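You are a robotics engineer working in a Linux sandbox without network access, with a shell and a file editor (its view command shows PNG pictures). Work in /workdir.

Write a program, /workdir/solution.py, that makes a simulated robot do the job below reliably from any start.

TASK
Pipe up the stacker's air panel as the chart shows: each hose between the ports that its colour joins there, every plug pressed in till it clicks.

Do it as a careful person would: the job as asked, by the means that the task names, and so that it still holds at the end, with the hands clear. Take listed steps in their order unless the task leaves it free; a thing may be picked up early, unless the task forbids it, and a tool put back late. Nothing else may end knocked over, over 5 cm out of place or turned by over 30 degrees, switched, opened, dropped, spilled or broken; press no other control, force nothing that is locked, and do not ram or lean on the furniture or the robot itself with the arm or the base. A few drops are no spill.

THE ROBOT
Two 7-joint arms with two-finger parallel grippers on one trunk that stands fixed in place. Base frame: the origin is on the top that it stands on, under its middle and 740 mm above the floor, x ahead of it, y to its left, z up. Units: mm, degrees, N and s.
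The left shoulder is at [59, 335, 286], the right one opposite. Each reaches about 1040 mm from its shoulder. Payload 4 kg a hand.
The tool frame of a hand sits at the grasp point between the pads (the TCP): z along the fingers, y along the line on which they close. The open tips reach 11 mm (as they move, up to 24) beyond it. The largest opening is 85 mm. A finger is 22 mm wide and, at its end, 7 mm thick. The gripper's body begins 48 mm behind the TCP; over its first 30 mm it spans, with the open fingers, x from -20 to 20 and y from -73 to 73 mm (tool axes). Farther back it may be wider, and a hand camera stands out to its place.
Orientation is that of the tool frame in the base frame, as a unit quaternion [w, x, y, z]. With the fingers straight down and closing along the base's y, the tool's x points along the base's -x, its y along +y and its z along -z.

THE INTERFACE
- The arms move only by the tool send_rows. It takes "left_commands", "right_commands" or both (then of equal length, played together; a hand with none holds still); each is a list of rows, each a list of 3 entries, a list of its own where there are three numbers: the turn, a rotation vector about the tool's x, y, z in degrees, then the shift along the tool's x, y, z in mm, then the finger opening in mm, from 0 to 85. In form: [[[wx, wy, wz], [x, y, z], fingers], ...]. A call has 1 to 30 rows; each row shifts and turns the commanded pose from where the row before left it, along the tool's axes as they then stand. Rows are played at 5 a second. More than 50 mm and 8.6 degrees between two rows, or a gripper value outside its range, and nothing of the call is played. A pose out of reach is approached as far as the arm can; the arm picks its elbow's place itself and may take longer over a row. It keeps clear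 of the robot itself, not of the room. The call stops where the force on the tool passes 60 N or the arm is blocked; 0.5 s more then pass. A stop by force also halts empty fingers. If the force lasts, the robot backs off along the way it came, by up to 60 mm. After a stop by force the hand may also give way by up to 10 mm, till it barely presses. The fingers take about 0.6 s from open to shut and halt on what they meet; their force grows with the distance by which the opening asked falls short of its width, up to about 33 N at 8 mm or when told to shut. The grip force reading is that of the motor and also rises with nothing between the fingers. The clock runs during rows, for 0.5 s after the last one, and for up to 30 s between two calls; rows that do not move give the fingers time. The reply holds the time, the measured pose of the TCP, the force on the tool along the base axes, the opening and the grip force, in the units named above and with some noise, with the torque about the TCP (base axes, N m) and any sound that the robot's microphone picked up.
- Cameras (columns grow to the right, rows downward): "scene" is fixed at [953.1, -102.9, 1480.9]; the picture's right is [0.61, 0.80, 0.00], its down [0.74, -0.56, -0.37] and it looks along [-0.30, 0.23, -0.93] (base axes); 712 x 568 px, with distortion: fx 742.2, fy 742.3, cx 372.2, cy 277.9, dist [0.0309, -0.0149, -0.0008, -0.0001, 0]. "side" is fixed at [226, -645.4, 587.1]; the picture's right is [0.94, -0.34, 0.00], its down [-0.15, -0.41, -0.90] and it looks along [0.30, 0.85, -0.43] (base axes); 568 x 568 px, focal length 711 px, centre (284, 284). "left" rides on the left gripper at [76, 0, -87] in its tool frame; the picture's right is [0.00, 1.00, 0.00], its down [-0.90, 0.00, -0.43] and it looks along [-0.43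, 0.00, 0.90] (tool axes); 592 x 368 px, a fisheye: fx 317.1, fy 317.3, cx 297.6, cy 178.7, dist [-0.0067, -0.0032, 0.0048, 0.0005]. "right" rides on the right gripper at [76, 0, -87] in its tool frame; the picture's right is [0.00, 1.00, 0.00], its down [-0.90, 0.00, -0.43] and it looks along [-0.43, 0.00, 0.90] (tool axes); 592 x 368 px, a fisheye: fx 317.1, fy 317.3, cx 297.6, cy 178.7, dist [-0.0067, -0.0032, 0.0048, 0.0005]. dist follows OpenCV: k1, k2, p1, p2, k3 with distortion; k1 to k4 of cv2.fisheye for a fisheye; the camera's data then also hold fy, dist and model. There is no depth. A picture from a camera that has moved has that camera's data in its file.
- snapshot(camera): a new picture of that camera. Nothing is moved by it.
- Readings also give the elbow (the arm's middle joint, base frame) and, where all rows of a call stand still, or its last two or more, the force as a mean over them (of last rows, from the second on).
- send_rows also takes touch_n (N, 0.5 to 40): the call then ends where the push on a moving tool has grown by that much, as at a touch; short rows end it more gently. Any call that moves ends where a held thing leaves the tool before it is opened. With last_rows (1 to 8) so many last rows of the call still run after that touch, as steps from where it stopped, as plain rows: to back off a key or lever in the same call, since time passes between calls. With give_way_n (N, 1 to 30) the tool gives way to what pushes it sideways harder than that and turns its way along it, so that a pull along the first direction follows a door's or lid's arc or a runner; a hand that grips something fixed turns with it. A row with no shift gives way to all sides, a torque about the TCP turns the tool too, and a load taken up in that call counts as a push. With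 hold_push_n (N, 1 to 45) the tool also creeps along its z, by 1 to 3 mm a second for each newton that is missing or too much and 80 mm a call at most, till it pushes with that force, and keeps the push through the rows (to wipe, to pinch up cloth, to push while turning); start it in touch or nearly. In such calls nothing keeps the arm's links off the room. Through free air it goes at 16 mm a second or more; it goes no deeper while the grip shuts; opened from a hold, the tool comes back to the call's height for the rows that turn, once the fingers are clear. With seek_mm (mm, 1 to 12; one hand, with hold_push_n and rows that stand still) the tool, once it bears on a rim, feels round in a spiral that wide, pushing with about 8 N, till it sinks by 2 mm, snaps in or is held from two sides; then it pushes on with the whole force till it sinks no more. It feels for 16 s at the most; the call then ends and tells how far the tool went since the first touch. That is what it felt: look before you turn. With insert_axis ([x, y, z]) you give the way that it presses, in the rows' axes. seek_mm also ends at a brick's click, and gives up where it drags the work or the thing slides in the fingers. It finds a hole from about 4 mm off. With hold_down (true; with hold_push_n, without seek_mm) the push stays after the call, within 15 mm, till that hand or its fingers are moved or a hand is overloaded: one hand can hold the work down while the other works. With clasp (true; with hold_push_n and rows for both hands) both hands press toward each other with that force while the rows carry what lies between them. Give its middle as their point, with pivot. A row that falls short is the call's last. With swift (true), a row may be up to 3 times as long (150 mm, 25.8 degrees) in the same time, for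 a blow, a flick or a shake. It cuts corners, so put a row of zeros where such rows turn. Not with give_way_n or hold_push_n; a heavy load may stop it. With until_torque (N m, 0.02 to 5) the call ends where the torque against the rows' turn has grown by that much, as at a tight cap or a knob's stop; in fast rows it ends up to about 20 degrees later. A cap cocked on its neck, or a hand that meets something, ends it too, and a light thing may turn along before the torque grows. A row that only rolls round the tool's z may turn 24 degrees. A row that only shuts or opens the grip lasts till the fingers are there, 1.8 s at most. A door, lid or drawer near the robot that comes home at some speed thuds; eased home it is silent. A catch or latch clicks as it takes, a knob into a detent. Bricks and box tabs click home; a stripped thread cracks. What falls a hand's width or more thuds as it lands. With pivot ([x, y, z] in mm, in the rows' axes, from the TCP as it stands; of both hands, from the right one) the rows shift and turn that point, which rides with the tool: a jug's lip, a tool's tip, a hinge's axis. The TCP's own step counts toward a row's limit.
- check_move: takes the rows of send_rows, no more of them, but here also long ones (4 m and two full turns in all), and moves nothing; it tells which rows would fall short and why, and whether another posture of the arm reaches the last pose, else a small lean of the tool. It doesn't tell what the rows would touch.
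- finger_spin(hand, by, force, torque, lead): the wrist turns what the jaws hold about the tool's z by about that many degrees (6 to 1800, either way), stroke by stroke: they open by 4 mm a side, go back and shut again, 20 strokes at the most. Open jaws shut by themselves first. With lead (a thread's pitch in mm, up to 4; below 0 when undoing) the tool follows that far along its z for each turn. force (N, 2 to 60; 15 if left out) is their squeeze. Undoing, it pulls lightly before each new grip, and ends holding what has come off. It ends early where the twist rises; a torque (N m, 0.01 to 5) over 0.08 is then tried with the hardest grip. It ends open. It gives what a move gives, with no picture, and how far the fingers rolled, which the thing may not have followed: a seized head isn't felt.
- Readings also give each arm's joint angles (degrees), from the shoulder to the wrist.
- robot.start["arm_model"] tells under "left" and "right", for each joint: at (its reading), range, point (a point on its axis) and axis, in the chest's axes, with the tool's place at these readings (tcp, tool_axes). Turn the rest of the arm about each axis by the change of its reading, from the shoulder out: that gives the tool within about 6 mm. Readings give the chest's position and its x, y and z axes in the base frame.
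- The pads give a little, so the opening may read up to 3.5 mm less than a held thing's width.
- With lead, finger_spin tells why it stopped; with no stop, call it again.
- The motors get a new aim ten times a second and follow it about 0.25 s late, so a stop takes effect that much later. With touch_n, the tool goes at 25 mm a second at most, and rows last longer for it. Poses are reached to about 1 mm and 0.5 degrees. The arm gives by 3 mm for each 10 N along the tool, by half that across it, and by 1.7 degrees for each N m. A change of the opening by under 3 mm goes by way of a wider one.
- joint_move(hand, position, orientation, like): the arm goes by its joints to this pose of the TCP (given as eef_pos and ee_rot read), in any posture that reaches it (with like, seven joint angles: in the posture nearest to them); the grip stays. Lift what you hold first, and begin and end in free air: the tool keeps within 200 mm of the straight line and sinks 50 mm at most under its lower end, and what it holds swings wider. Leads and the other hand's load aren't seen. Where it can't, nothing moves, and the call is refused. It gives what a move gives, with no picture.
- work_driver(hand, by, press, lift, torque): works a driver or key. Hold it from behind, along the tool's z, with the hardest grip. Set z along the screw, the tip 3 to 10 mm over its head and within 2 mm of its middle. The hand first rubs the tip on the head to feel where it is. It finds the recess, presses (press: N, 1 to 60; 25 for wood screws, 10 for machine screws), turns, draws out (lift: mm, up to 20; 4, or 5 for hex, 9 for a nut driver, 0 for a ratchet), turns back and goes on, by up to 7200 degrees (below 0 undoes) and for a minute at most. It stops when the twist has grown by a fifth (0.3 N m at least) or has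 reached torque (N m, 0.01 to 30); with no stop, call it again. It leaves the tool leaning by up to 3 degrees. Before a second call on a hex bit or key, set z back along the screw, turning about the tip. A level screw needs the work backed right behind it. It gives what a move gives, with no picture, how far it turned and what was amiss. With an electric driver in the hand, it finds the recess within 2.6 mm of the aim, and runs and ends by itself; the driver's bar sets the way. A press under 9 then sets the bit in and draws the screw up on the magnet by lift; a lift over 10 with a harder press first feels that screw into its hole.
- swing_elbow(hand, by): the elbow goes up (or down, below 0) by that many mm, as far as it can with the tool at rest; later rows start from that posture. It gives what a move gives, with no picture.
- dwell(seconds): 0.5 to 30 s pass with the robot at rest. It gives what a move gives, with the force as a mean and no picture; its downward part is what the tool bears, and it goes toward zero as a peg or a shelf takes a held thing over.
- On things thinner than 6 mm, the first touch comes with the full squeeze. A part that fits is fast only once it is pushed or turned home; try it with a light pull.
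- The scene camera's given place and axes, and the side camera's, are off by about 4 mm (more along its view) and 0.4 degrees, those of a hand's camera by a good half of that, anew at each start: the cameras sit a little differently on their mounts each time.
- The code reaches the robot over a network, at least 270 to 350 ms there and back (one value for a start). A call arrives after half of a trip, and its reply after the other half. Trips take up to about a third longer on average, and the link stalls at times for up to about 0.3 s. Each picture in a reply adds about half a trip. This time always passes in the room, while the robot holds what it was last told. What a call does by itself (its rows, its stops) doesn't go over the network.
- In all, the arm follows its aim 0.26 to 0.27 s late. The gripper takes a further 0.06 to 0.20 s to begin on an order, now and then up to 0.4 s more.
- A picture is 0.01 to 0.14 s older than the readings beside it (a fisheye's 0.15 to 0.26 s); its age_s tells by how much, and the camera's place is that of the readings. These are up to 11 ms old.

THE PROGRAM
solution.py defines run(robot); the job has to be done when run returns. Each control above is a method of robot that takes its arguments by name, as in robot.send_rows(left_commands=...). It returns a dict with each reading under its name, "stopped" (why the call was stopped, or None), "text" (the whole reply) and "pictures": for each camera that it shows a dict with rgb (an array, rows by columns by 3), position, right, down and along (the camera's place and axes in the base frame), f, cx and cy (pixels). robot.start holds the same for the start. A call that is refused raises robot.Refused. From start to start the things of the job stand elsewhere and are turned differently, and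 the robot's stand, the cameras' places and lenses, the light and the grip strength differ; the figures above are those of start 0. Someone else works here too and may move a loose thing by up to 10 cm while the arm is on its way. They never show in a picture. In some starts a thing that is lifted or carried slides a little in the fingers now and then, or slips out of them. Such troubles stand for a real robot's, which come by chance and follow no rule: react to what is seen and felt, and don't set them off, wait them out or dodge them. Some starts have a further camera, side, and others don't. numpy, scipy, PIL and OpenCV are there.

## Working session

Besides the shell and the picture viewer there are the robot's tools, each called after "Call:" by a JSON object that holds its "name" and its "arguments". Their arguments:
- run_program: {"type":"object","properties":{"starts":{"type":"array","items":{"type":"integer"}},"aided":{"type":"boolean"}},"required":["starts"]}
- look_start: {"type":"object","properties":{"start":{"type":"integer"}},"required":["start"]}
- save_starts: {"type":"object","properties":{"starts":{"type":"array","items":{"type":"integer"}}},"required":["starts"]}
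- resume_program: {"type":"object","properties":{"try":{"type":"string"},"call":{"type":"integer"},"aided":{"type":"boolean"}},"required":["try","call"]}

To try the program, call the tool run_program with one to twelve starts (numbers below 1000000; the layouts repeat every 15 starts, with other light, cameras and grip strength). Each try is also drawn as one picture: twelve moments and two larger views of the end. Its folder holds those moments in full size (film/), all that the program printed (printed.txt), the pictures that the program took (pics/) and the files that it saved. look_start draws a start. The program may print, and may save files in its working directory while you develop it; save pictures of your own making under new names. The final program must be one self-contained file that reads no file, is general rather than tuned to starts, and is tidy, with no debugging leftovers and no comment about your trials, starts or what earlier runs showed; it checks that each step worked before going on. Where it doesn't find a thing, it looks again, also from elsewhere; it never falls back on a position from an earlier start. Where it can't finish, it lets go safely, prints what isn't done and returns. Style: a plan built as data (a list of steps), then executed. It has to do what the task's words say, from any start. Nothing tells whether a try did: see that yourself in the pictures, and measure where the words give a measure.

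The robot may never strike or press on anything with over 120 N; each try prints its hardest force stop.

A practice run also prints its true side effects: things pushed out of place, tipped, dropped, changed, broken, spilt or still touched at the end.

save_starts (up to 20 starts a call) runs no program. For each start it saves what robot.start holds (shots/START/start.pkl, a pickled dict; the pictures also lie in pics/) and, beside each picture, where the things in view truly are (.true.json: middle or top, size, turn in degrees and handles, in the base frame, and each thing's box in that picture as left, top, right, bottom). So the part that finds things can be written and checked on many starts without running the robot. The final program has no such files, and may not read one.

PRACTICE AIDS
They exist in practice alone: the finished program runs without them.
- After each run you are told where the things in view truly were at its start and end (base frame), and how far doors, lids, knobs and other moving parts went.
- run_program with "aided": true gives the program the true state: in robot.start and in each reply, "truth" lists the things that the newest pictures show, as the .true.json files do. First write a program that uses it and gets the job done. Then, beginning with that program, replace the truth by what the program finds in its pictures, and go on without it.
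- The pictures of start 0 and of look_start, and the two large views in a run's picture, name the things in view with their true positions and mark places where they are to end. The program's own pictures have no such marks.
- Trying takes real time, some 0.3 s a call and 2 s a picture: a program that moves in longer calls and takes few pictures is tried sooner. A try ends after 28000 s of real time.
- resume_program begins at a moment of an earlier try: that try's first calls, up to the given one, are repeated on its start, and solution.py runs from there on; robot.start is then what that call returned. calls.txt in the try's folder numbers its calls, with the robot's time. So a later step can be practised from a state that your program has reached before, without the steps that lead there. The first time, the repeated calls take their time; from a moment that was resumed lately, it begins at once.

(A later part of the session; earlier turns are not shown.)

```bash
cd /workdir/dev; cat src/70_plan.py
```

```text
# ---------------------------------------------------------------- choosing how to hold and seat a plug

TILTS = np.array([35.0, 45.0, 55.0])  # of the fingers toward the nipple, from square to the plug
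ROLLS = np.arange(0.0, 360.0, 15.0)   # the sides of a plug that the hand may come from
BENDS = (-90.0, 90.0)                 # from that side round to the other plug, as a hose hangs if it isn't twisted
NARROW_OPENING, OPENING, WIDE_OPENING = 23.0, 32.0, 48.0
HOVER = NIPPLE_LENGTH + 12.0          # over its seat, where a plug is looked at once more
LIFT = 105.0                          # at which a hose held by one plug hangs free of the bench
STAGING_COST = 25.0
HAND_COSTS = np.array([0.0, 2.0])


def grip_pose(tilt, depth, side=1, back=0.0):
    """The tool in a plug's frame; side 1 has the camera at the nipple's end.

    The pads' corners go this deep past the axis, and this far back from the sleeve toward the hose.
    """
    t = np.radians(np.asarray(tilt, float))[..., None]
    z, along = np.cos(t) * [-1, 0, 0] + np.sin(t) * UP, np.sin(t) * [1, 0, 0] + np.cos(t) * UP
    corner = np.multiply.outer(depth, [-1, 0, 0]) - np.multiply.outer(2.0 + back, UP)
    return Pose(corner + np.where(t < 0, -11, 11) * along - 23.5 * z, frame(z, np.asarray(side)[..., None] * along))


USUAL_GRIP = grip_pose(45, 7.0)


def grip_depth(plug):
    return 7.0 if plug.lying else 9.5


def cheapest(costs, most):
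    """The indices of the lowest costs that aren't blocked, lowest first."""
    order = np.argsort(costs, None)[:most]
    return zip(*np.unravel_index(order[costs.ravel()[order] < BLOCKED], costs.shape))


def strain(swing, twist):
    """The cost of swinging an arch round its seated plug, and of turning the other plug beyond that."""
    return 3 * (swing / 100) ** 4 + 3 * (twist / 90) ** 2 + 3 * (twist / 110) ** 6


def at_angles(costs, angles):
    """Costs that are given at even steps round the compass, for these angles."""
    return np.interp(angles, np.linspace(0, 360, len(costs), endpoint=False), costs, period=360)


@dataclass
class Handling:
    """One way to take a plug and bring it somewhere."""
    hand: str
    plug: Plug
    start: Pose             # the plug's frame as it is taken
    grip: Pose              # the tool in that frame
    way: list               # the frames that it then passes in straight lines
    cost: float
    end: Pose               # the plug's frame where it is let go
    port: str = None        # None if it is only set down elsewhere
    bend: float = 0.0       # for a first plug: the compass angle from its frame's x to the other plug
    prospects: dict = None  # for a first plug, by port: the costs of its rolls and of the other plug's landings
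    stands: tuple = None    # postures to come in from, with their costs and tool poses


class Planner:
    """Weighs the ways to hold plugs, by hand, tilt and roll, against what is in the way."""

    def __init__(self, rig, room, pilot):
        self.rig, self.room, self.pilot = rig, room, pilot
        self.shunned = []  # tool poses of handlings that failed

    def hard_cost(self, tools, opening=OPENING):
        """The cost of the hand's nearness to bench, panel, chart and robot."""
        spheres = hand_spheres(opening)
        points = tools.points(spheres[:, :3])
        bench = self.room.bench_gap(points) - spheres[:, 3]
        pads, rest = bench[..., :PADS].min(-1), bench[..., PADS:].min(-1)
        far = (self.room.far_gap(points) - spheres[:, 3]).min(-1)
        cost = 2 * shortfall(pads, 3) + 10 * shortfall(rest, 14) + 14 * shortfall(far, 45)
        return cost + BLOCKED * ((pads < -1.5) | (rest < 1) | (far < 8))

    def soft_cost(self, tools, cloud, lifts=(0, 45, 90, 145, 205), opening=OPENING):
        """The cost of the hand's nearness to hoses at these poses, above them and as it backs off."""
        spheres = np.vstack([hand_spheres(opening), [(0, 0, -270, 46), (0, 0, -310, 62)]])
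        ways = [tools.shifted(lift * UP) for lift in lifts] + [tools.backed(back) for back in (35, 70)]
        return np.max([cloud.cost(way.points(spheres[:, :3]), spheres[:, 3], 16) for way in ways], 0)

    def reach_costs(self, tools):
        """The cost of the best posture of each arm for each pose."""
        costs = np.full((len(HANDS), len(tools.p)), BLOCKED)
        for cost, hand in zip(costs, HANDS):
            index, q = self.rig.arms[hand].postures(tools)
            np.minimum.at(cost, index, self.pilot.posture_cost(hand, q, hoses=False))
        return costs + HAND_COSTS[:, None]

    def rate(self, tools, own, clouds):
        """Costs by (what is in the way, hand, pose): first what is always there, then each cloud."""
        costs = np.zeros((1 + len(clouds), len(HANDS), len(tools.p)))
        costs[0] = self.hard_cost(tools) + sum(
            8 * shortfall(norm(tools.p - old.p) / 40 + norm(turn_of(old.R.T @ tools.R)) / 50, 1) for old in self.shunned)
        free = np.flatnonzero(costs[0, 0] < BLOCKED)
        costs[0][:, free] += self.reach_costs(tools[free])
        free = np.flatnonzero(costs[0].min(0) < BLOCKED)
        if len(free):
            costs[0][:, free] += self.soft_cost(tools[free], own, [0])
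            for cost, cloud in zip(costs[1:], clouds):
                cost[:, free] = self.soft_cost(tools[free], cloud)
        return costs

    def holds(self, plug, hose, clouds):
        """The costs of holding this plug of this hose, by (what is in the way, hand, tilt, roll)."""
        tilt, roll = grid(TILTS, ROLLS)
        tools = plug.frames(roll) * grip_pose(tilt, grip_depth(plug))
        costs = self.rate(tools, Cloud(hose.beads(plug)), clouds)
        costs[0] += 0.6 * (tilt != 45) + (4 * (wrap(roll) / 15) ** 2 if plug.middle[2] < 20 and plug.lying else 0)
        return costs.reshape(costs.shape[:2] + (len(TILTS), len(ROLLS)))

    def rough_holds(self, plug, hose):
        """Ways to take a plug, or its hose close to it, only to move it: frames, grips and costs by hand."""
        on_bench = plug.lying and plug.middle[2] < 20
        tilt, side, roll, back = grid([-60, -45, -30, -15, 15, 35, 55], [1, -1], [-12, 0, 12] if on_bench else ROLLS[::2], [0, 18, 38])
        starts, grips = plug.frames(roll), grip_pose(tilt, np.where(back, 5.5 if plug.lying else 8, grip_depth(plug)), side, back)
        costs = self.rate(starts * grips, Cloud(hose.beads(plug)), [self.pilot.cloud]).sum(0)
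        costs += np.abs(wrap(roll)) / (4 if on_bench else 40) * plug.lying + 0.5 * (side < 0) + 5 * (back > 0)
        return starts, grips, costs + 20 * ramp(plug.match, 0.65, 0.4)

    def openings(self, hose, plug, tool):
        """The openings with which to try reaching for a plug in turn: a narrow one fits between close neighbours."""
        pads = hand_spheres(OPENING)[:PADS]
        others = Cloud(self.room.cloud(hose.colour).beads, hose.beads(plug))
        crowded = others.cost(tool.points(pads[:, :3]), pads[:, 3], 3) > 1.5
        return [NARROW_OPENING] if crowded else [OPENING, NARROW_OPENING]

    def hanging(self, seated, azimuth):
        """The hose as it stands when one plug is seated and the arch points this way."""
        place = seated.middle * [1, 1, 0] + ARCH_SPAN * heading(azimuth)
        place = place + (self.room.ground(place) + SLEEVE_HALF + NIPPLE_LENGTH) * UP
        return Hose(seated.colour, [seated, Plug(seated.colour, place, -UP, GUESSED)])

    def landing_costs(self, port):
        """By compass angle from a first plug in this port: the risk that the other one lands on or against something."""
        azimuth, off, span = grid(ROLLS, [-6, 0, 6], ARCH_SPAN + np.array([-9, 0, 9]))
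        places = self.room.port(port) * [1, 1, 0] + span[:, None] * heading(azimuth + off) + 31 * UP
        gaps = np.minimum(self.room.bench_gap(places) / 14, self.room.far_gap(places) / 35 + 0.34) - SLEEVE_RADIUS / 14
        return 20 * shortfall(gaps.clip(0), 1).reshape(len(ROLLS), -1).mean(1)

    def load_cost(self, work):
        """A cost for tool poses by what the hose that hangs from the fingers would come near."""
        room, plug_frame = self.room, work.grip.inverse()
        shape = np.array([(0, 25), (0, -60), (3, -120), (10, -175), (35, -195), (55, -160), (60, -100), (60, -40),
                          (60, 20)]) @ [heading(-work.bend), UP]
        droop = np.array([0, 5, 15, 25, 35, 45, 55, 60, 65])[:, None] * UP

        def cost(tools):
            frames = tools * plug_frame
            points = frames.points(shape) - droop
            gaps = np.minimum(room.bench_gap(points) + 25, room.far_gap(points) - 10).min(-1)
            upset = ramp(frames.R[..., 2, 0], -0.1, -0.7) + ramp(frames.R[..., 2, 2], 0.3, 0.9)
            return (shortfall(gaps.clip(-20), 50) + self.pilot.cloud.cost(points, 12, 35) + 0.7 * upset
                    + 0.6 * ramp(room.edge_gap(points).mean(-1), 90, 0) + 0.15 * ramp(frames.p[..., 2], 150, 500))

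        return cost

    def port_costs(self, colour, port, partner, clouds):
        """The costs of seating a first plug here, of taking the other one by where it lands, and of a second plug."""
        seated = self.room.seated(colour, port)
        first = self.holds(seated, Hose(colour, [seated]), clouds)
        second = self.holds(seated, Hose(colour, [seated, self.room.seated(colour, partner)]), clouds)
        landings = []
        for azimuth in ROLLS[::2]:
            hose = self.hanging(seated, azimuth)
            costs = self.holds(hose.plugs[1], hose, clouds)
            drop = np.concatenate([hose.curve()[8::2], hose.plugs[1].middle + np.arange(0, 260, 20)[:, None] * UP])
            costs[0] += 12 * shortfall(self.room.far_gap(drop).min(), 45)
            costs[1:] += np.reshape([4 * cloud.cost(drop, 8, 30) for cloud in clouds], (-1, 1, 1, 1))
            landings.append(costs)
        return first, np.stack(landings, 1), second

    def tables(self, hose, clouds):
        return {one: self.port_costs(hose.colour, one, other, clouds) for one, other in (hose.ports, hose.ports[::-1])}

    def prospects(self, tables, present=(1,)):
        """By first port: the costs of the seating by (hand, tilt, roll), and of all the rest by where the other plug lands."""
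        result = {}
        for one, other in itertools.permutations(tables):
            first, landing, second = (np.tensordot([1, *present], table, 1) for table in
                                      (tables[one][0], tables[one][1], tables[other][2]))
            swing = wrap(bearing(self.room.port(other) - self.room.port(one)) - ROLLS[::2])[:, None, None]
            carry = strain(swing, wrap(ROLLS - ROLLS[:, None] - swing))
            finish = (landing[..., None] + second[:, :, None] + carry[:, None, None]).min((1, 2, 3, 4)).clip(0, 100)
            result[one] = first, at_angles(finish, ROLLS) + self.landing_costs(one)
        return result

    @staticmethod
    def seating_costs(prospects):
        """The cost of the whole hose by (first port, bend, hand, tilt, roll) of the first seating."""
        return np.array([[first + at_angles(finish, ROLLS + bend) for bend in BENDS] for first, finish in prospects.values()])

    def pick_costs(self, hose):
        """The cost of picking a loose hose up, by (bend, hand, tilt), with the plug and roll."""
        costs = np.full((2, len(HANDS), len(TILTS)), BLOCKED)
        choices = np.empty(costs.shape, object)
        for plug in hose.plugs:
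            holds = self.holds(plug, hose, [self.room.cloud(hose.colour)]).sum(0) + 20 * ramp(plug.match, 0.65, 0.4)
            for hand, tilt in np.ndindex(holds.shape[:2]):
                roll = ROLLS[holds[hand, tilt].argmin()]
                side = int(hose.other(plug) is not None and plug.frames(roll).local(hose.other(plug).middle)[1] < 0)
                if holds[hand, tilt].min() < costs[side, hand, tilt]:
                    costs[side, hand, tilt], choices[side, hand, tilt] = holds[hand, tilt].min(), (plug, roll)
        return costs, choices

    def order(self):
        """The order of the hoses in which those already fitted are least in the way."""
        hoses = self.room.hoses
        self.pilot.take_stock()
        arches = {c: Cloud(Hose(c, [self.room.seated(c, port) for port in hose.ports]).beads()) for c, hose in hoses.items()}
        costs = {}
        for colour, hose in hoses.items():
            others = [c for c in hoses if c != colour]
            tables = self.tables(hose, [arches[c] for c in others])
            picks = np.minimum(self.pick_costs(hose)[0], STAGING_COST)[..., None]
            for present in itertools.product((0, 1), repeat=len(others)):
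                before = frozenset(itertools.compress(others, present))
                costs[colour, before] = (self.seating_costs(self.prospects(tables, present)) + picks).min()
        return min(itertools.permutations(hoses),
                   key=lambda order: sum(costs[c, frozenset(order[:i])] for i, c in enumerate(order)))

    def complete(self, option):
        """Adds to a handling the postures from which the arm can do all of it, and the least cost of these."""
        hand, pilot, arm = option.hand, self.pilot, self.rig.arms[option.hand]
        tool = option.start * option.grip
        q = arm.postures(Pose.joined([tool]))[1]
        if not len(q):
            option.cost = BLOCKED
            return option
        end, costs = pilot.trace(hand, q, [tool] + [pose * option.grip for pose in option.way])
        if option.prospects:
            over, over_costs, _ = self.over(hand, option.end * option.grip)
            costs += (np.abs(end[:, None] - over).max(-1) / 40 + over_costs).min(-1, initial=BLOCKED)
        stands = [tool.backed(70), tool.backed(45)]
        if option.plug.lying:
            stands[1:] = [tool.backed(25).shifted(55 * UP), tool.backed(-15).shifted(75 * UP)]
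        traced = [pilot.trace(hand, q, [tool, stand]) for stand in stands]
        option.stands = (np.concatenate([q for q, _ in traced]),
                         np.concatenate([np.maximum(costs, cost) + i for i, (_, cost) in enumerate(traced)]),
                         Pose.joined([stand for stand in stands for _ in q]))
        option.cost += (option.stands[1] + 0.2 * pilot.travel_time(hand, option.stands[0])).min()
        return option

    def over(self, hand, tool, lifts=(140, 220, 300)):
        """The postures from which the tool can come straight down to this pose, their costs and tool poses."""
        q = self.rig.arms[hand].postures(Pose.joined([tool]))[1]
        if not len(q):
            return q, np.zeros(0), tool
        tools, postures, costs = [tool], [q], [np.zeros(len(q))]
        for lift in lifts:
            tools.append(tool.shifted(lift * UP))
            q, cost = self.pilot.trace(hand, q, tools[-2:])
            postures.append(q)
            costs.append(np.maximum(cost, costs[-1]))
        return np.concatenate(postures[1:]), np.concatenate(costs[1:]), Pose.joined([t for t in tools[1:] for _ in q])

    def best(self, options, most):
        """The cheapest of the first few handlings once their postures are worked out, or None."""
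        best = None
        for tried, option in enumerate(options):
            if option.cost >= BLOCKED or best is not None and (tried >= most or option.cost > best.cost - 1):
                break
            if self.complete(option).cost < (BLOCKED if best is None else best.cost):
                best = option
        return best

    def first_plug(self, hose):
        """How to seat one plug of a hose that lies loose, or None if it is better laid out anew."""
        self.pilot.take_stock(carried=hose.colour)
        prospects = self.prospects(self.tables(hose, [self.pilot.cloud]))
        picks, choices = self.pick_costs(hose)
        costs = self.seating_costs(prospects) + picks[..., None] + BLOCKED * (picks[..., None] > STAGING_COST)

        def options():
            for i, bend, hand, tilt, roll in cheapest(costs, 40):
                (plug, pick_roll), port = choices[bend, hand, tilt], list(prospects)[i]
                start, seat = plug.frames(pick_roll), self.room.seated(hose.colour, port).frames(ROLLS[roll])
                yield Handling(HANDS[hand], plug, start, grip_pose(TILTS[tilt], grip_depth(plug)), [start.shifted(LIFT * UP)],
                               costs[i, bend, hand, tilt, roll], seat, port, BENDS[bend],
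                               {name: (first[hand, tilt], finish) for name, (first, finish) in prospects.items()})

        return self.best(options(), 6)

    def turn_to_land(self, work):
        """Chooses a held first plug's port and roll anew for how the other plug hangs; tells whether they change."""
        rolls, ports = np.arange(0.0, 360.0, 5.0), list(work.prospects)
        change = np.abs(wrap(rolls - bearing(work.end.R[:, 0])))
        costs = np.array([at_angles(first, rolls) + at_angles(finish, rolls + work.bend) + change / 40 + 0.4 * (change > 1)
                          + 4 * (port != work.port) for port, (first, finish) in work.prospects.items()])
        for i, j in cheapest(costs, 30):
            if ports[i] == work.port and change[j] < 1:
                break
            seat = self.room.seated(work.plug.colour, ports[i]).frames(rolls[j])
            if self.over(work.hand, seat * work.grip)[1].min(initial=BLOCKED) < BLOCKED:
                work.port, work.end = ports[i], seat
                return True
        return False

    @staticmethod
    def upright(plug):
        """The least turn that stands a plug on its nipple."""
        return turn(unit(np.cross(plug.axis, -UP)) * angle_between(plug.axis, -UP))

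    def second_plug(self, hose):
        """How to seat the plug that hangs from the arch, or None."""
        port = next(port for port in hose.ports if port != hose.seated[0].port)
        self.pilot.take_stock(carried=hose.colour)
        anchor, plug, seated = hose.seated[0], hose.loose[0], self.room.seated(hose.colour, port)
        takes = self.holds(plug, hose, [self.pilot.cloud]).sum(0)
        seats = self.holds(seated, Hose(hose.colour, [anchor, seated]), [self.pilot.cloud]).sum(0)
        starts, ends = plug.frames(ROLLS), seated.frames(ROLLS)
        swing = wrap(bearing(seated.middle - anchor.middle) - bearing(plug.middle - anchor.middle))
        twist = wrap(ROLLS - bearing(apply(self.upright(plug), starts.R[..., 0]))[:, None] - swing)
        costs = takes[..., None] + seats[:, :, None] + strain(swing, twist)

        def options():
            for hand, tilt, i, j in cheapest(costs, 60):
                grip = grip_pose(TILTS[tilt], grip_depth(plug))
                way, cost = self.way_round(anchor, starts[i], ends[j], swing + twist[i, j], grip)
                yield Handling(HANDS[hand], plug, starts[i], grip, way, costs[hand, tilt, i, j] + cost, ends[j], port)

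        return self.best(options(), 8)

    def shifting(self, hose):
        """How to take the plug that hangs from the arch out of a bad place and stand it in a better one, or None."""
        self.pilot.take_stock(carried=hose.colour)
        anchor, plug = hose.seated[0], hose.loose[0]
        swings = wrap(ROLLS - bearing(plug.middle - anchor.middle))
        landings = self.prospects(self.tables(hose, [self.pilot.cloud]))[anchor.port][1] + np.abs(swings) / 15
        starts, grips, takes = self.rough_holds(plug, hose)
        options = []
        for (hand, i), (j,) in itertools.product(cheapest(takes, 6), cheapest(landings, 3)):
            yaws = swings[j] + np.array([0, -40, 40])
            ends = Pose(np.tile(self.hanging(anchor, ROLLS[j]).plugs[1].middle, (len(yaws), 1)),
                        spin(UP, yaws) @ self.upright(plug) @ starts.R[i])
            costs = self.rate(ends * grips[i], Cloud(), [self.pilot.cloud]).sum(0)[hand] + [0, 3, 3]
            for k, in cheapest(costs, 1):
                way, cost = self.way_round(anchor, starts[i], ends[k], yaws[k], grips[i])
                options.append(Handling(HANDS[hand], plug, starts[i], grips[i], way, takes[hand, i] + landings[j] + costs[k] + cost, ends[k]))
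        return self.best(sorted(options, key=lambda option: option.cost), 6)

    def way_round(self, anchor, start, seat, yaw, grip):
        """The best way for a plug round the hose's seated end to just over its new seat, and its cost."""
        share = np.linspace(0, 1, 7)
        out = [(pose.p - anchor.middle) * [1, 1, 0] for pose in (start, seat)]
        angle = bearing(out[0]) + share * wrap(bearing(out[1]) - bearing(out[0]))
        tip = turn_of(turn(-yaw * UP) @ seat.R @ start.R.T)
        R = turn(share[:, None] * yaw * UP) @ turn(ramp(share, -0.1, 0.6)[:, None] * tip) @ start.R
        best = (None, np.inf)
        for height, bulge in zip(*grid([115, 160, 205, 245, 280], [0, -25, 45, 90])):
            radius = norm(out[0]) + share * (norm(out[1]) - norm(out[0])) + bulge * np.sin(np.pi * share)
            level = np.maximum(height * np.array([0.85, 1, 1, 1, 1, 1, 0.85]), max(start.p[2], seat.p[2]) + 40)
            places = anchor.middle * [1, 1, 0] + radius[:, None] * heading(angle) + level[:, None] * UP
            way = [Pose(p, r) for p, r in zip(places, R)] + [seat.shifted(HOVER * UP)]
            frames = steps_through([start, *way], 22, 15)[1:]
            tools, spheres = frames * grip, hand_spheres(16)
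            touch = (self.pilot.cloud.cost(frames.points([[0, 0, s] for s in (20, 0, -25, -60)]), 7, 25) * 2
                     + self.pilot.cloud.cost(tools.points(spheres[:, :3]), spheres[:, 3], 16)
                     + Cloud(Hose(anchor.colour, [anchor]).beads()).cost(tools.points(spheres[:, :3]), spheres[:, 3], 16))
            taut = np.hypot(radius, 1.25 * (level - anchor.middle[2])).max()
            cost = touch.max() + self.hard_cost(tools[2:], 16).max() + 15 * ramp(taut, 240, 320) ** 2 + height / 200
            best = min(best, (way, cost + BLOCKED * (taut > 320) + abs(bulge) / 200), key=lambda found: found[1])
        return best

    @staticmethod
    def shape(hose, plug):
        """Points of a loose hose in the frame of one of its plugs, flattened as it would lie."""
        points = np.concatenate([hose.curve()[::3]] + [p.at(np.array([22, -12])) for p in hose.plugs])
        return plug.frames(0).local(points) * [0, 1, 1]

    def places(self, plug, shape):
        """Frames in which this plug could lie on the bench to be picked up well, and their costs."""
        x, y, yaw = grid(np.arange(-390, 391, 30), np.arange(-390, 391, 30), ROLLS)
        frames = Pose(plug.middle * [1, 1, 0] + np.stack([x, y, SLEEVE_RADIUS + 0 * x], -1), frame(heading(yaw), UP))
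        points = frames.points(shape) * [1, 1, 0] + SLEEVE_RADIUS * UP
        outside = self.room.outside(points).max(-1)
        frames, points, outside = (v[outside < 40] for v in (frames, points, outside))
        body = frames.points([[0, 0, 24], [0, 0, 0], [0, 0, -35]])
        ground = self.room.ground(frames.points([(0, y, z) for y in (-28, 28) for z in (-35, 0, 35)]))
        costs = (4 * ramp(outside, 0, 40) + 10 * shortfall(self.room.bench_gap(points + 22 * UP).min(-1), 24)
                 + 20 * shortfall(self.room.far_gap(points).min(-1), 50) + self.pilot.cloud.cost(points, 4, 20).clip(0, 4)
                 + 8 * self.pilot.cloud.cost(body, 10, 25) + 12 * shortfall(self.room.edge_gap(points).min(-1) - 15, 45)
                 + BLOCKED * (self.room.edge_gap(points).min(-1) < 25) + BLOCKED * (ground.max(-1) > 0))
        costs += norm(frames.p - plug.middle) / 80 + angle_between(frames.R[..., 2], plug.axis) / 60
        costs += 2 * np.min([self.stretch_cost(hand, frames * USUAL_GRIP) + HAND_COSTS[i] for i, hand in enumerate(HANDS)], 0)
        return frames[costs < BLOCKED], costs[costs < BLOCKED]

    def stretch_cost(self, hand, tools):
        """A quick estimate of how far an arm must stretch to reach these poses and lift from them."""
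        arm = self.rig.arms[hand]
        spare = arm.upper + arm.fore - np.max([norm(tools.backed(arm.hand).p + z * UP - arm.shoulder) for z in (0, LIFT)], 0)
        return 5 * shortfall(spare, 60) + BLOCKED * (spare < 12)

    def put_downs(self, frames, costs, hand, grip, most):
        """The best frames in which to let a plug go at these places, its nipple dipped if need be, with their costs."""
        place, dip = grid(np.arange(len(costs)), [0, 15, 30])
        ends = frames[place] * Pose(dip[:, None] * [0.27, 0, 0], spin(np.array([0, -1.0, 0]), dip))
        total = costs[place] + dip / 15 + self.stretch_cost(hand, ends * grip)
        keep = np.argsort(total)[:200]
        total = (total[keep] + self.rate(ends[keep] * grip, Cloud(), [self.pilot.cloud]).sum(0)[HANDS.index(hand)]
                 + 2 * self.rate(frames[place[keep]] * USUAL_GRIP, Cloud(), [self.pilot.cloud]).sum(0).min(0))
        return [(ends[keep[i]], total[i]) for i, in cheapest(total, most)]

    @staticmethod
    def way_down(end, shape):
        """A way down to the bench that lands the drooping other plug first and then draws away from it."""
        return [end.shifted(55 * UP + 25 * np.sign(shape[:, 1].sum()) * end.R[:, 1]), end.shifted(14 * UP)]

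    def staging(self, hose):
        """How to lay a hose out anew so that it can be picked up at a useful tilt, or None."""
        self.pilot.take_stock(carried=hose.colour)
        options = []
        for plug in hose.plugs:
            shape = self.shape(hose, plug)
            starts, grips, takes = self.rough_holds(plug, hose)
            frames, costs = self.places(plug, shape)
            costs += 15 * shortfall(norm(frames.p - plug.middle) + angle_between(frames.R[..., 2], plug.axis), 90)
            for hand, i in cheapest(takes, 5 if len(costs) else 0):
                for end, cost in self.put_downs(frames, costs, HANDS[hand], grips[i], 3):
                    lift = (LIFT + self.room.ground(line(starts.p[i], end.p, 12)).max()) * UP
                    way = [starts[i].shifted(lift), end.shifted(lift)]
                    swept = steps_through(way, 30, 12).points(shape) - 35 * UP
                    cost += 2 * self.pilot.cloud.cost(swept, 8, 25).max() + 10 * shortfall(self.room.far_gap(swept).min(), 35)
                    options.append(Handling(HANDS[hand], plug, starts[i], grips[i], way + self.way_down(end, shape),
                                            takes[hand, i] + cost, end))
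        return self.best(sorted(options, key=lambda option: option.cost), 6)
```

```bash
cd /workdir/dev; cat src/75_watch.py; cat src/80_job.py
```

```text
# ---------------------------------------------------------------- looking about

class Scout:
    """Keeps the room up to date with the cameras, using one hand at a time."""

    def __init__(self, rig, room, pilot):
        self.rig, self.room, self.pilot = rig, room, pilot
        self.survey = Survey(room, rig.mounts)
        self.hand, self.surveyed = "left", set()
        self.views = []          # the hands' latest pictures
        self.readings = None     # the robot's, at the newest of these
        self.scene_panel = None  # where the scene camera puts the panel

    def look(self):
        """What the hand's camera shows from where it is."""
        if self.readings is not self.rig.now or self.views[-1].mount is not self.rig.mounts[self.hand]:
            self.views, self.readings = self.views[-7:] + [self.rig.look(self.hand)], self.rig.now
        return self.views[-1]

    def look_at(self, target, *sides, **rate):
        self.pilot.aim(self.hand, target, *sides, **rate)
        return self.look()

    def look_anew(self, target, distances, elevations, old):
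        """Looks at a place from close by, and from another side than in these pictures."""
        sights = [view.pose.p - target for view in old if view.shows(target) and norm(view.pose.p - target) < 400]

        def rate(tools):
            eyes = tools.points([HAND_EYE])[:, 0] - target
            return norm(eyes) / 30 + sum(25 * shortfall(angle_between(eyes, sight), 70) for sight in sights)

        return self.look_at(target, distances, elevations, rate=rate)

    def scene(self):
        """A picture of the scene camera, which is set right by where the panel has been found to be."""
        view = self.rig.look("scene")
        if self.scene_panel is not None:
            view.mount.correction = view.given.inverse() * self.room.panel * self.scene_panel.inverse() * view.given
        return view

    def use(self, hand):
        """Goes on with this hand, the other one out of its way."""
        if hand != self.hand:
            self.pilot.park(self.hand)
            self.hand = hand
        if hand not in self.surveyed:
            self.survey_ports()

    # ---- the panel and the chart

    def find_panel(self):
        """With the scene camera; failing that, also with the hands' cameras while the arms stand elsewhere."""
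        room = self.room
        room.panel = self.scene_panel = find_panel(self.rig.look("scene"))
        for hand, aside in itertools.product(HANDS, (0, -220, 220)):
            if room.panel is None:
                self.pilot.stand_at(hand, self.rig.home[hand].shifted(np.array([[0, aside, 200], [-80, aside, 150]])))
                self.scene_panel = find_panel(self.rig.look("scene"))
                room.panel = self.scene_panel or find_panel(self.rig.look(hand))
        if room.panel is None:
            raise Setback("the panel isn't in view")
        room.claim(room.panel.points([(x, y, 0) for x in PANEL_BLOCKS[0, :2] for y in PANEL_BLOCKS[0, 2:4]]))
        self.hand = min(HANDS, key=lambda hand: norm(self.rig.arms[hand].shoulder - room.panel.p))
        self.pilot.park(other_hand(self.hand))

    @staticmethod
    def unlike(views):
        """A cost for tool poses that are turned like those of these pictures."""
        return lambda tools: sum(8 * shortfall(norm(turn_of(view.tool.R.T @ tools.R)), 130) for view in views)

    def read_chart(self):
        """Finds the chart and learns from it which ports each colour joins."""
        room, colours = self.room, {}
        for attempt in range(6):
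            target = room.panel.points([0, 350, 130]) if room.chart is None else room.chart.points([0, 70, 125])
            front = bearing(-room.panel.R[:, 1]) + np.array([-30, 0, 30])
            view = self.look_at(target, [360 + 25 * attempt], [45, 55], front, rate=self.unlike(self.views))
            chart = find_chart(view, norm(view.pose.p - target))
            if chart is not None:
                room.chart = chart
                colours.update(read_chart(view, chart))
            for colour, hose in room.hoses.items():
                hose.ports = [port for port in colours if colours[port] == colour]
            if all(len(hose.ports) == 2 for hose in room.hoses.values()):
                room.claim(room.chart.points([[-CHART_HALF_WIDTH, 0, 0], [CHART_HALF_WIDTH, 0, 0]]))
                return
        raise Setback("the chart can't be read")

    def survey_ports(self):
        """Looks at the ports from several sides, to learn the panel's pose and how the hand's camera sits."""
        taken, count = [], 0
        for attempt in range(7):
            shift, distance = [(0, 270), (-70, 210), (70, 210)][attempt % 3]
            view = self.look_at(self.room.panel.points(PANEL_MIDDLE + [shift, 0, 0]), [distance, distance + 60, distance + 120],
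                                [55, 70, 85], range(0, 360, 45), rate=self.unlike(taken))
            taken.append(view)
            count += self.survey.add(view, 7 if count else 14) >= 2
            if count >= 3:
                break
        if not count:
            raise Setback("the ports can't be made out")
        self.surveyed.add(self.hand)

    def gaping(self, view, plug):
        """Whether a picture shows the open mouth of the port in which this plug should sit."""
        mouth = self.room.port(plug.port)
        sight = view.pose.p - mouth
        return (view.shows(mouth + 9 * heading(np.arange(0, 360, 60))).all() and norm(sight) < 400
                and 0.3 < unit(sight)[2] < 0.87 and find_mouth(view, mouth, 2.0) is not None
                and view.sample(view.layer(plug.colour), plug.at(np.arange(-9, 4))).mean() < 0.4)

    def check_ports(self):
        """Looks the panel over from several sides; a plug that has come out is no longer taken as seated."""
        views = []
        for shift in (-80, 80, 0):
            views.append(self.look_anew(self.room.panel.points(PANEL_MIDDLE + [shift, 0, 0]), [280, 330, 380], [40, 52], views))
        for hose in self.room.hoses.values():
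            hose.plugs = [plug for plug in hose.plugs if not (plug.port and any(self.gaping(view, plug) for view in views))]

    # ---- the hoses

    def find_hoses(self):
        """Notes where the hoses lie, as far as the pictures show it."""
        room, scene = self.room, self.scene()
        for colour, hose in room.hoses.items():
            spotted = spot_lying(scene, colour, room.may_hold_plug, 4)
            for view in self.views:
                spotted += [settle([view], plug, room) for plug in spot_lying(view, colour, room.may_hold_plug) if plug.match > 0.35]
            support = {plug: plug.match + 0.5 * sum(other.match ** 2 for other in spotted if norm(other.middle - plug.middle) < 14)
                       + 0.3 * bool(plug.views) for plug in spotted if plug.match > 0.42}
            hose.plugs = apart(sorted(support, key=support.get, reverse=True))[:2]
            if len(hose.plugs) == 2:
                fit_sway([scene], hose)
            room.claim(hose.beads()[:, :3])

    def refresh(self, hose, dismissed=()):
        """Brings a hose's loose plugs up to date with what the hand sees, and returns those that it sees."""
        view, room = self.look(), self.room
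        if any(view in plug.views for plug in hose.loose):
            return [plug for plug in hose.loose if view in plug.views]

        def allowed(points):
            free = [norm(points - plug.middle) > 18 for plug in [*hose.seated, *dismissed]]
            return np.all([room.may_hold_plug(points), points[:, 2] > -25, *free], 0)

        fresh, known = spot(view, hose.colour, room, allowed), []
        for plug in hose.loose:
            if view.shows(plug.at(np.array([-10, 10]))).all() and norm(plug.middle - view.pose.p) < 420:
                plug = follow_up(view, plug, fresh, room) or replace(plug, match=0.6 * plug.match)
            known.append(plug)
        seen = distinct([plug for plug in known + fresh if view in plug.views and plug.match > 0.36], view)
        unseen = [plug for plug in known if view not in plug.views and plug.match > 0.3]
        hose.plugs = apart(hose.seated + sorted(seen + unseen, key=lambda plug: -plug.match))[:2]
        return [plug for plug in hose.loose if plug in seen]

    def leads(self, hose):
        """The places at which to seek a hose's loose plugs, the likeliest first."""
        room = self.room
        if hose.seated:
            anchor = hose.seated[0].middle
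            yield from [anchor, anchor, *(anchor + 150 * heading(np.arange(0, 360, 90)) - 40 * UP)]
            return
        for _ in range(2):
            plugs = apart(distinct(spot_lying(scene := self.scene(), hose.colour, room.may_hold_plug, 4), scene), 120)
            yield from (plug.middle for plug in plugs[:2] if plug.match > 0.4)
            yield room.panel.points(PANEL_MIDDLE)
            self.pilot.park(self.hand)
        x, y = grid([-330, 270, -30, -520, 440], [-50, 170, 350])
        places = room.panel.points(np.stack([x, y, 0 * x + SLEEVE_RADIUS], -1))
        yield from places[room.may_hold_plug(places) & (room.outside(places) < 150)]

    def locate(self, hose):
        """Looks till one of a hose's loose plugs is known for certain, and the other one if it is near."""
        leads, dismissed, looked, close_looks = self.leads(hose), [], [], 0
        for _ in range(24):
            sure = [plug for plug in self.refresh(hose, dismissed) if certain(plug)]
            if sure and (len(hose.seated + sure) == 2 or close_looks >= 2 or close_looks and all(p.flat for p in hose.loose)):
                if not hose.seated:
                    self.room.claim(hose.beads()[:, :3])
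                return
            if close_looks >= 4:
                dismissed, hose.plugs, close_looks = dismissed + hose.loose, hose.seated, 0
            looked = looked[-3:] + [self.look()]
            if hose.loose:
                plug, close_looks = hose.loose[0], close_looks + 1
                target = np.mean([p.middle for p in hose.loose if norm(p.middle - plug.middle) < 130], 0)
                sides = [170, 220, 280], [55, 75] if plug.lying else [30, 42, 55]
            else:
                target, sides = next(leads, None), ([280, 340], [40, 55] if hose.seated else [60, 80])
                if target is None:
                    break
            with contextlib.suppress(Unreachable):
                self.look_anew(target, *sides, looked)
        raise Stuck(f"no loose {hose.colour} plug can be made out")

    def hanging(self, colour, held):
        """The plug that hangs from the hose whose other plug is held here, nipple down; None if it isn't seen."""
        def allowed(points):
            away = points - held
            return (np.abs(norm(away[:, :2]) - ARCH_SPAN) < 35) & (away[:, 2] < -15) & (away[:, 2] > -100)

        return next((plug for plug in spot(self.look(), colour, self.room, allowed) if plug.match > 0.4), None)


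# ---------------------------------------------------------------- the job

class Job:
    """Fits the hoses with the hand that the scout uses."""

    def __init__(self, robot):
        self.rig, self.room = Rig(robot), Room()
        self.pilot = Pilot(self.rig, self.room)
        self.planner = Planner(self.rig, self.room, self.pilot)
        self.scout = Scout(self.rig, self.room, self.pilot)
        self.tried = None  # the handling under way, as it was planned
        self.misses = dict.fromkeys(COLOURS, 0)  # how often in a row the fingers didn't get a plug
        self.work = None   # the same while the fingers are at the plug, with the grip as it was found to be

    @property
    def hand(self):
        return self.scout.hand

    @property
    def holding(self):
        if self.work is None or self.rig.opening[self.hand] > 0:
            return False
        return (13.5 if self.work.port else 1.5) < self.rig.width(self.hand) < 17.5

    @property
    def held(self):
        """The frame of the plug in the fingers."""
        return self.rig.pose(self.hand) * self.work.grip.inverse()

    def take(self, option):
        """Closes the fingers on a plug, after a last look at it from close by."""
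        rig, hand, hose = self.rig, option.hand, self.room.hoses[option.plug.colour]
        self.tried = option
        self.misses[hose.colour] += 1
        self.scout.use(hand)
        if abs(rig.width(hand) - OPENING) > 3:
            rig.stay(hand, opening=OPENING)
        self.pilot.take_stock(hand)
        self.pilot.travel(hand, *option.stands)
        plug = min(self.scout.refresh(hose), key=lambda p: norm(p.middle - option.plug.middle), default=None)
        if (plug is None or norm(plug.middle - option.plug.middle) > 14 or angle_between(plug.axis, option.plug.axis) > 16
                or len(plug.views) < 2 and not plug.flat):
            raise Setback(f"the {hose.colour} plug isn't where it was")
        place = Pose(plug.middle, frame(plug.axis, option.start.R[:, 0]))
        self.work = replace(option, plug=plug, start=place)
        self.reach_in(place * option.grip, self.planner.openings(hose, plug, place * option.grip))
        rig.stay(hand, opening=0)
        if not self.holding:
            raise Setback(f"the fingers closed to {rig.width(hand):.0f} mm, not on the {hose.colour} plug")
        self.misses[hose.colour] = 0
        inside, flat = rig.pose(hand).inverse() * place, np.array([1, 0, 1])
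        self.work.grip = Pose(inside.p * flat, frame(inside.R[:, 2] * flat, inside.R[:, 0] * flat)).inverse()
        self.scout.look()

    def reach_in(self, tool, openings):
        """Brings the open fingers round a plug, with one opening after the other till they get there."""
        rig, hand = self.rig, self.hand
        near = tool.shifted(22 * unit(rig.pose(hand).p - tool.p))
        for opening in openings:
            if not rig.move(hand, near, mm=8, opening=opening, touch_n=12):
                rig.move(hand, tool, mm=4, touch_n=6 if opening == OPENING else 10)
            if norm(rig.pose(hand).p - tool.p) < 3.5:
                return
        raise Setback(f"the fingers met something on their way to the {self.work.plug.colour} plug")

    def carry(self, *frames, **options):
        """Takes the held plug straight through these frames."""
        stopped = self.rig.move(self.hand, *(pose * self.work.grip for pose in frames), **options)
        if stopped or not self.holding:
            raise Setback(f"carrying the {self.work.plug.colour} plug failed: {stopped or 'it left the fingers'}")

    def fly(self, goal, **lifts):
        """Takes the held plug, with the whole hose hanging from it, to high over this frame."""
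        self.pilot.take_stock(self.hand, self.work.plug.colour)
        self.pilot.travel(self.hand, *self.planner.over(self.hand, goal * self.work.grip, **lifts), self.planner.load_cost(self.work))
        if not self.holding:
            raise Setback(f"the {self.work.plug.colour} plug left the fingers")

    def line_up(self):
        """Brings a first plug to just over its port, turned so that the other plug comes down on free ground."""
        work = self.work
        self.fly(work.end)
        for _ in range(3):
            other = self.scout.hanging(work.plug.colour, self.held.p)
            if other is not None:
                work.bend = wrap(bearing(other.middle - self.held.p) - bearing(self.held.R[:, 0]))
            if not self.planner.turn_to_land(work):
                break
            self.fly(work.end)
        self.carry(work.end.shifted(HOVER * UP), mm=15)

    def push_home(self, seek):
        """From just over its port, presses the held plug in, harder and harder; tells whether it is latched."""
        rig, hand, snaps = self.rig, self.hand, self.rig.snaps
        tool = self.work.end * self.work.grip
        down = {"insert_axis": (tool.R.T @ -UP).tolist()}
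        rig.move(hand, tool.shifted((NIPPLE_LENGTH + 4) * UP), mm=4, touch_n=8)
        rig.move(hand, tool.shifted(3 * UP), mm=2, touch_n=5)
        for push in (16, 22, 30, 38):
            on_rim = rig.pose(hand).p[2] - tool.p[2] > NIPPLE_LENGTH - 3.5
            if rig.snaps > snaps or not self.holding or on_rim and push > 25:
                break
            rig.stay(hand, 4, hold_push_n=push, **down, **({"seek_mm": seek} if on_rim else {}))
        if not self.holding:
            raise Setback(f"the {self.work.plug.colour} plug left the fingers")
        rig.stay(hand, 5, hold_push_n=2, **down)
        if rig.snaps > snaps:
            return True
        deep = rig.pose(hand).p[2] - tool.p[2] < 4
        if deep and rig.move(hand, rig.pose(hand).shifted(12 * UP), mm=1, touch_n=11) and rig.pose(hand).p[2] - tool.p[2] < 4:
            return True
        self.carry(self.work.end.shifted(HOVER * UP), mm=3)
        return False

    def press_in(self):
        """Seats the plug that is held just over its port, and lets go of it."""
        work, hose = self.work, self.room.hoses[self.work.plug.colour]
        for seek in (5, 9):
            self.scout.look()
            if self.push_home(seek):
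                break
        else:
            raise Setback(f"the {hose.colour} plug didn't click into {work.port}")
        seated = self.room.seated(hose.colour, work.port)
        hose.plugs = [seated] + hose.seated if hose.seated else self.planner.hanging(seated, bearing(work.end.R[:, 0]) + work.bend).plugs
        self.let_go(OPENING)
        if self.scout.gaping(self.scout.look(), seated):
            hose.plugs.remove(seated)
            raise Setback(f"the {hose.colour} plug isn't in {work.port}")

    def set_down(self, end):
        """Lowers the held plug to this frame, or till it rests on something, and lets go of it."""
        self.rig.move(self.hand, end * self.work.grip, mm=4, touch_n=5)
        hose, plug = self.room.hoses[self.work.plug.colour], self.work.plug
        if hose.seated:
            hose.plugs = hose.seated + [Plug(hose.colour, end.p, end.R[:, 2], GUESSED)]
        else:
            lying = Pose(end.p * [1, 1, 0] + SLEEVE_RADIUS * UP, frame(end.R[:, 2] * [1, 1, 0], UP))
            moved = lying * plug.frames(0).inverse()
            hose.plugs = [Plug(hose.colour, moved.points(p.middle), moved.R @ p.axis, GUESSED) for p in hose.plugs]
            hose.sway = hose.sway @ moved.R.T
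        self.let_go(WIDE_OPENING if plug.lying and not hose.seated else OPENING)

    def let_go(self, opening):
        self.work = self.tried = None
        self.rig.stay(self.hand, opening=opening)
        self.pilot.back_off(self.hand)

    def prepare(self, hose, plan, remedy):
        """Finds a hose's loose plugs and a good way to seat one, first moving it as the remedy says if there is none."""
        for attempt in range(4):
            self.scout.locate(hose)
            option = plan(hose)
            if attempt == 3 or option is not None and self.misses[hose.colour] % 4 < 2:
                break
            move = remedy(hose)
            if move is None:
                break
            self.take(move)
            self.carry(*move.way, mm=12)
            self.set_down(move.end)
        if option is None:
            raise Stuck(f"no {hose.colour} plug can be taken as it lies")
        return option

    def seat_first(self, hose):
        self.take(self.prepare(hose, self.planner.first_plug, self.planner.staging))
        self.carry(*self.work.way, mm=15)
        self.line_up()
        self.press_in()
        hose.sway = 0 * hose.sway

    def seat_second(self, hose):
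        self.take(self.prepare(hose, self.planner.second_plug, self.planner.shifting))
        self.carry(*self.work.way, mm=10, touch_n=7)
        self.press_in()
        fit_sway([self.scout.look(), self.scout.scene()], hose)

    def fit(self, colour):
        hose = self.room.hoses[colour]
        if not hose.seated:
            self.seat_first(hose)
        if len(hose.seated) < 2:
            self.seat_second(hose)

    def put_back(self):
        """Takes a held second plug back the way it came."""
        work = self.work
        passed = work.way[:np.argmin([norm(pose.p - self.held.p) for pose in [work.start, *work.way]])]
        if passed:
            self.carry(*passed[::-1], work.start.shifted(HOVER * UP), mm=12)
        self.set_down(work.start)

    def lay_down(self):
        """Lays a hose that is held by one plug on a free part of the bench."""
        work, hose = self.work, self.room.hoses[self.work.plug.colour]
        if norm(self.held.p - work.start.p) < 30:
            return self.set_down(work.start)
        self.rig.move(self.hand, self.rig.pose(self.hand).shifted(max(0, 170 - self.held.p[2]) * UP), mm=15)
        self.pilot.take_stock(carried=hose.colour)
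        shape = self.planner.shape(hose, work.plug)
        for end, _ in self.planner.put_downs(*self.planner.places(work.plug, shape), self.hand, work.grip, 30)[::3]:
            with contextlib.suppress(Unreachable):
                self.fly(end, lifts=(LIFT, 170, 240))
                self.carry(*self.planner.way_down(end, shape), mm=12)
                return self.set_down(end)

    def recover(self):
        """Frees the hand after a setback, and no longer trusts what was known of the hose's loose plugs."""
        if self.tried is None:
            return
        hose, grip = self.room.hoses[self.tried.plug.colour], self.tried.grip
        self.planner.shunned += [self.tried.start * grip] + ([self.work.end * grip] if self.holding else [])
        self.tried = None
        if self.holding:
            with contextlib.suppress(Setback):
                self.put_back() if hose.seated else self.lay_down()
        if self.holding and not hose.seated:
            tool = self.rig.pose(self.hand)
            self.rig.move(self.hand, tool.shifted(-tool.p[2] * UP), mm=5, touch_n=4)
        hose.plugs = hose.seated + [Plug(hose.colour, plug.middle, plug.axis, GUESSED) for plug in hose.loose]
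        if self.work is not None:
            self.let_go(OPENING)

    def clear_hands(self):
        self.pilot.park(self.hand)


@dataclass
class Step:
    what: str
    action: object
    arguments: tuple = ()
    tries: int = 3


def execute(job, plan):
    """Does the steps in turn, each again after a setback; returns those that stay undone."""
    undone = []
    for step in plan:
        for attempt in itertools.count(1):
            try:
                step.action(*step.arguments)
                break
            except Setback as setback:
                print(f"{step.what}: {setback}")
                with contextlib.suppress(Setback):
                    job.recover()
                if attempt == step.tries or isinstance(setback, Stuck):
                    undone.append(step.what)
                    break
    return undone


def run(robot):
    job = Job(robot)
    scout, hoses = job.scout, job.room.hoses
    for step in [Step("find the panel", scout.find_panel), Step("read the chart", scout.read_chart),
                 Step("survey the ports", scout.survey_ports), Step("find the hoses", scout.find_hoses)]:
        if execute(job, [step]):
            print(f"Not done: no hose is fitted, as the robot couldn't {step.what}.")
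            return
    todo = job.planner.order()
    for _ in range(2):
        execute(job, [Step(f"fit the {colour} hose", job.fit, (colour,), tries=6) for colour in todo]
                + [Step("check the ports", scout.check_ports)])
        todo = [colour for colour in todo if len(hoses[colour].seated) < 2] + [
            colour for colour in COLOURS if colour not in todo and len(hoses[colour].seated) < 2]
        if not todo:
            break
    undone = [f"fit the {colour} hose" for colour in todo] + execute(job, [Step("clear the hands", job.clear_hands)])
    print("Not done: " + "; ".join(undone) if undone else "All hoses are in.")
```

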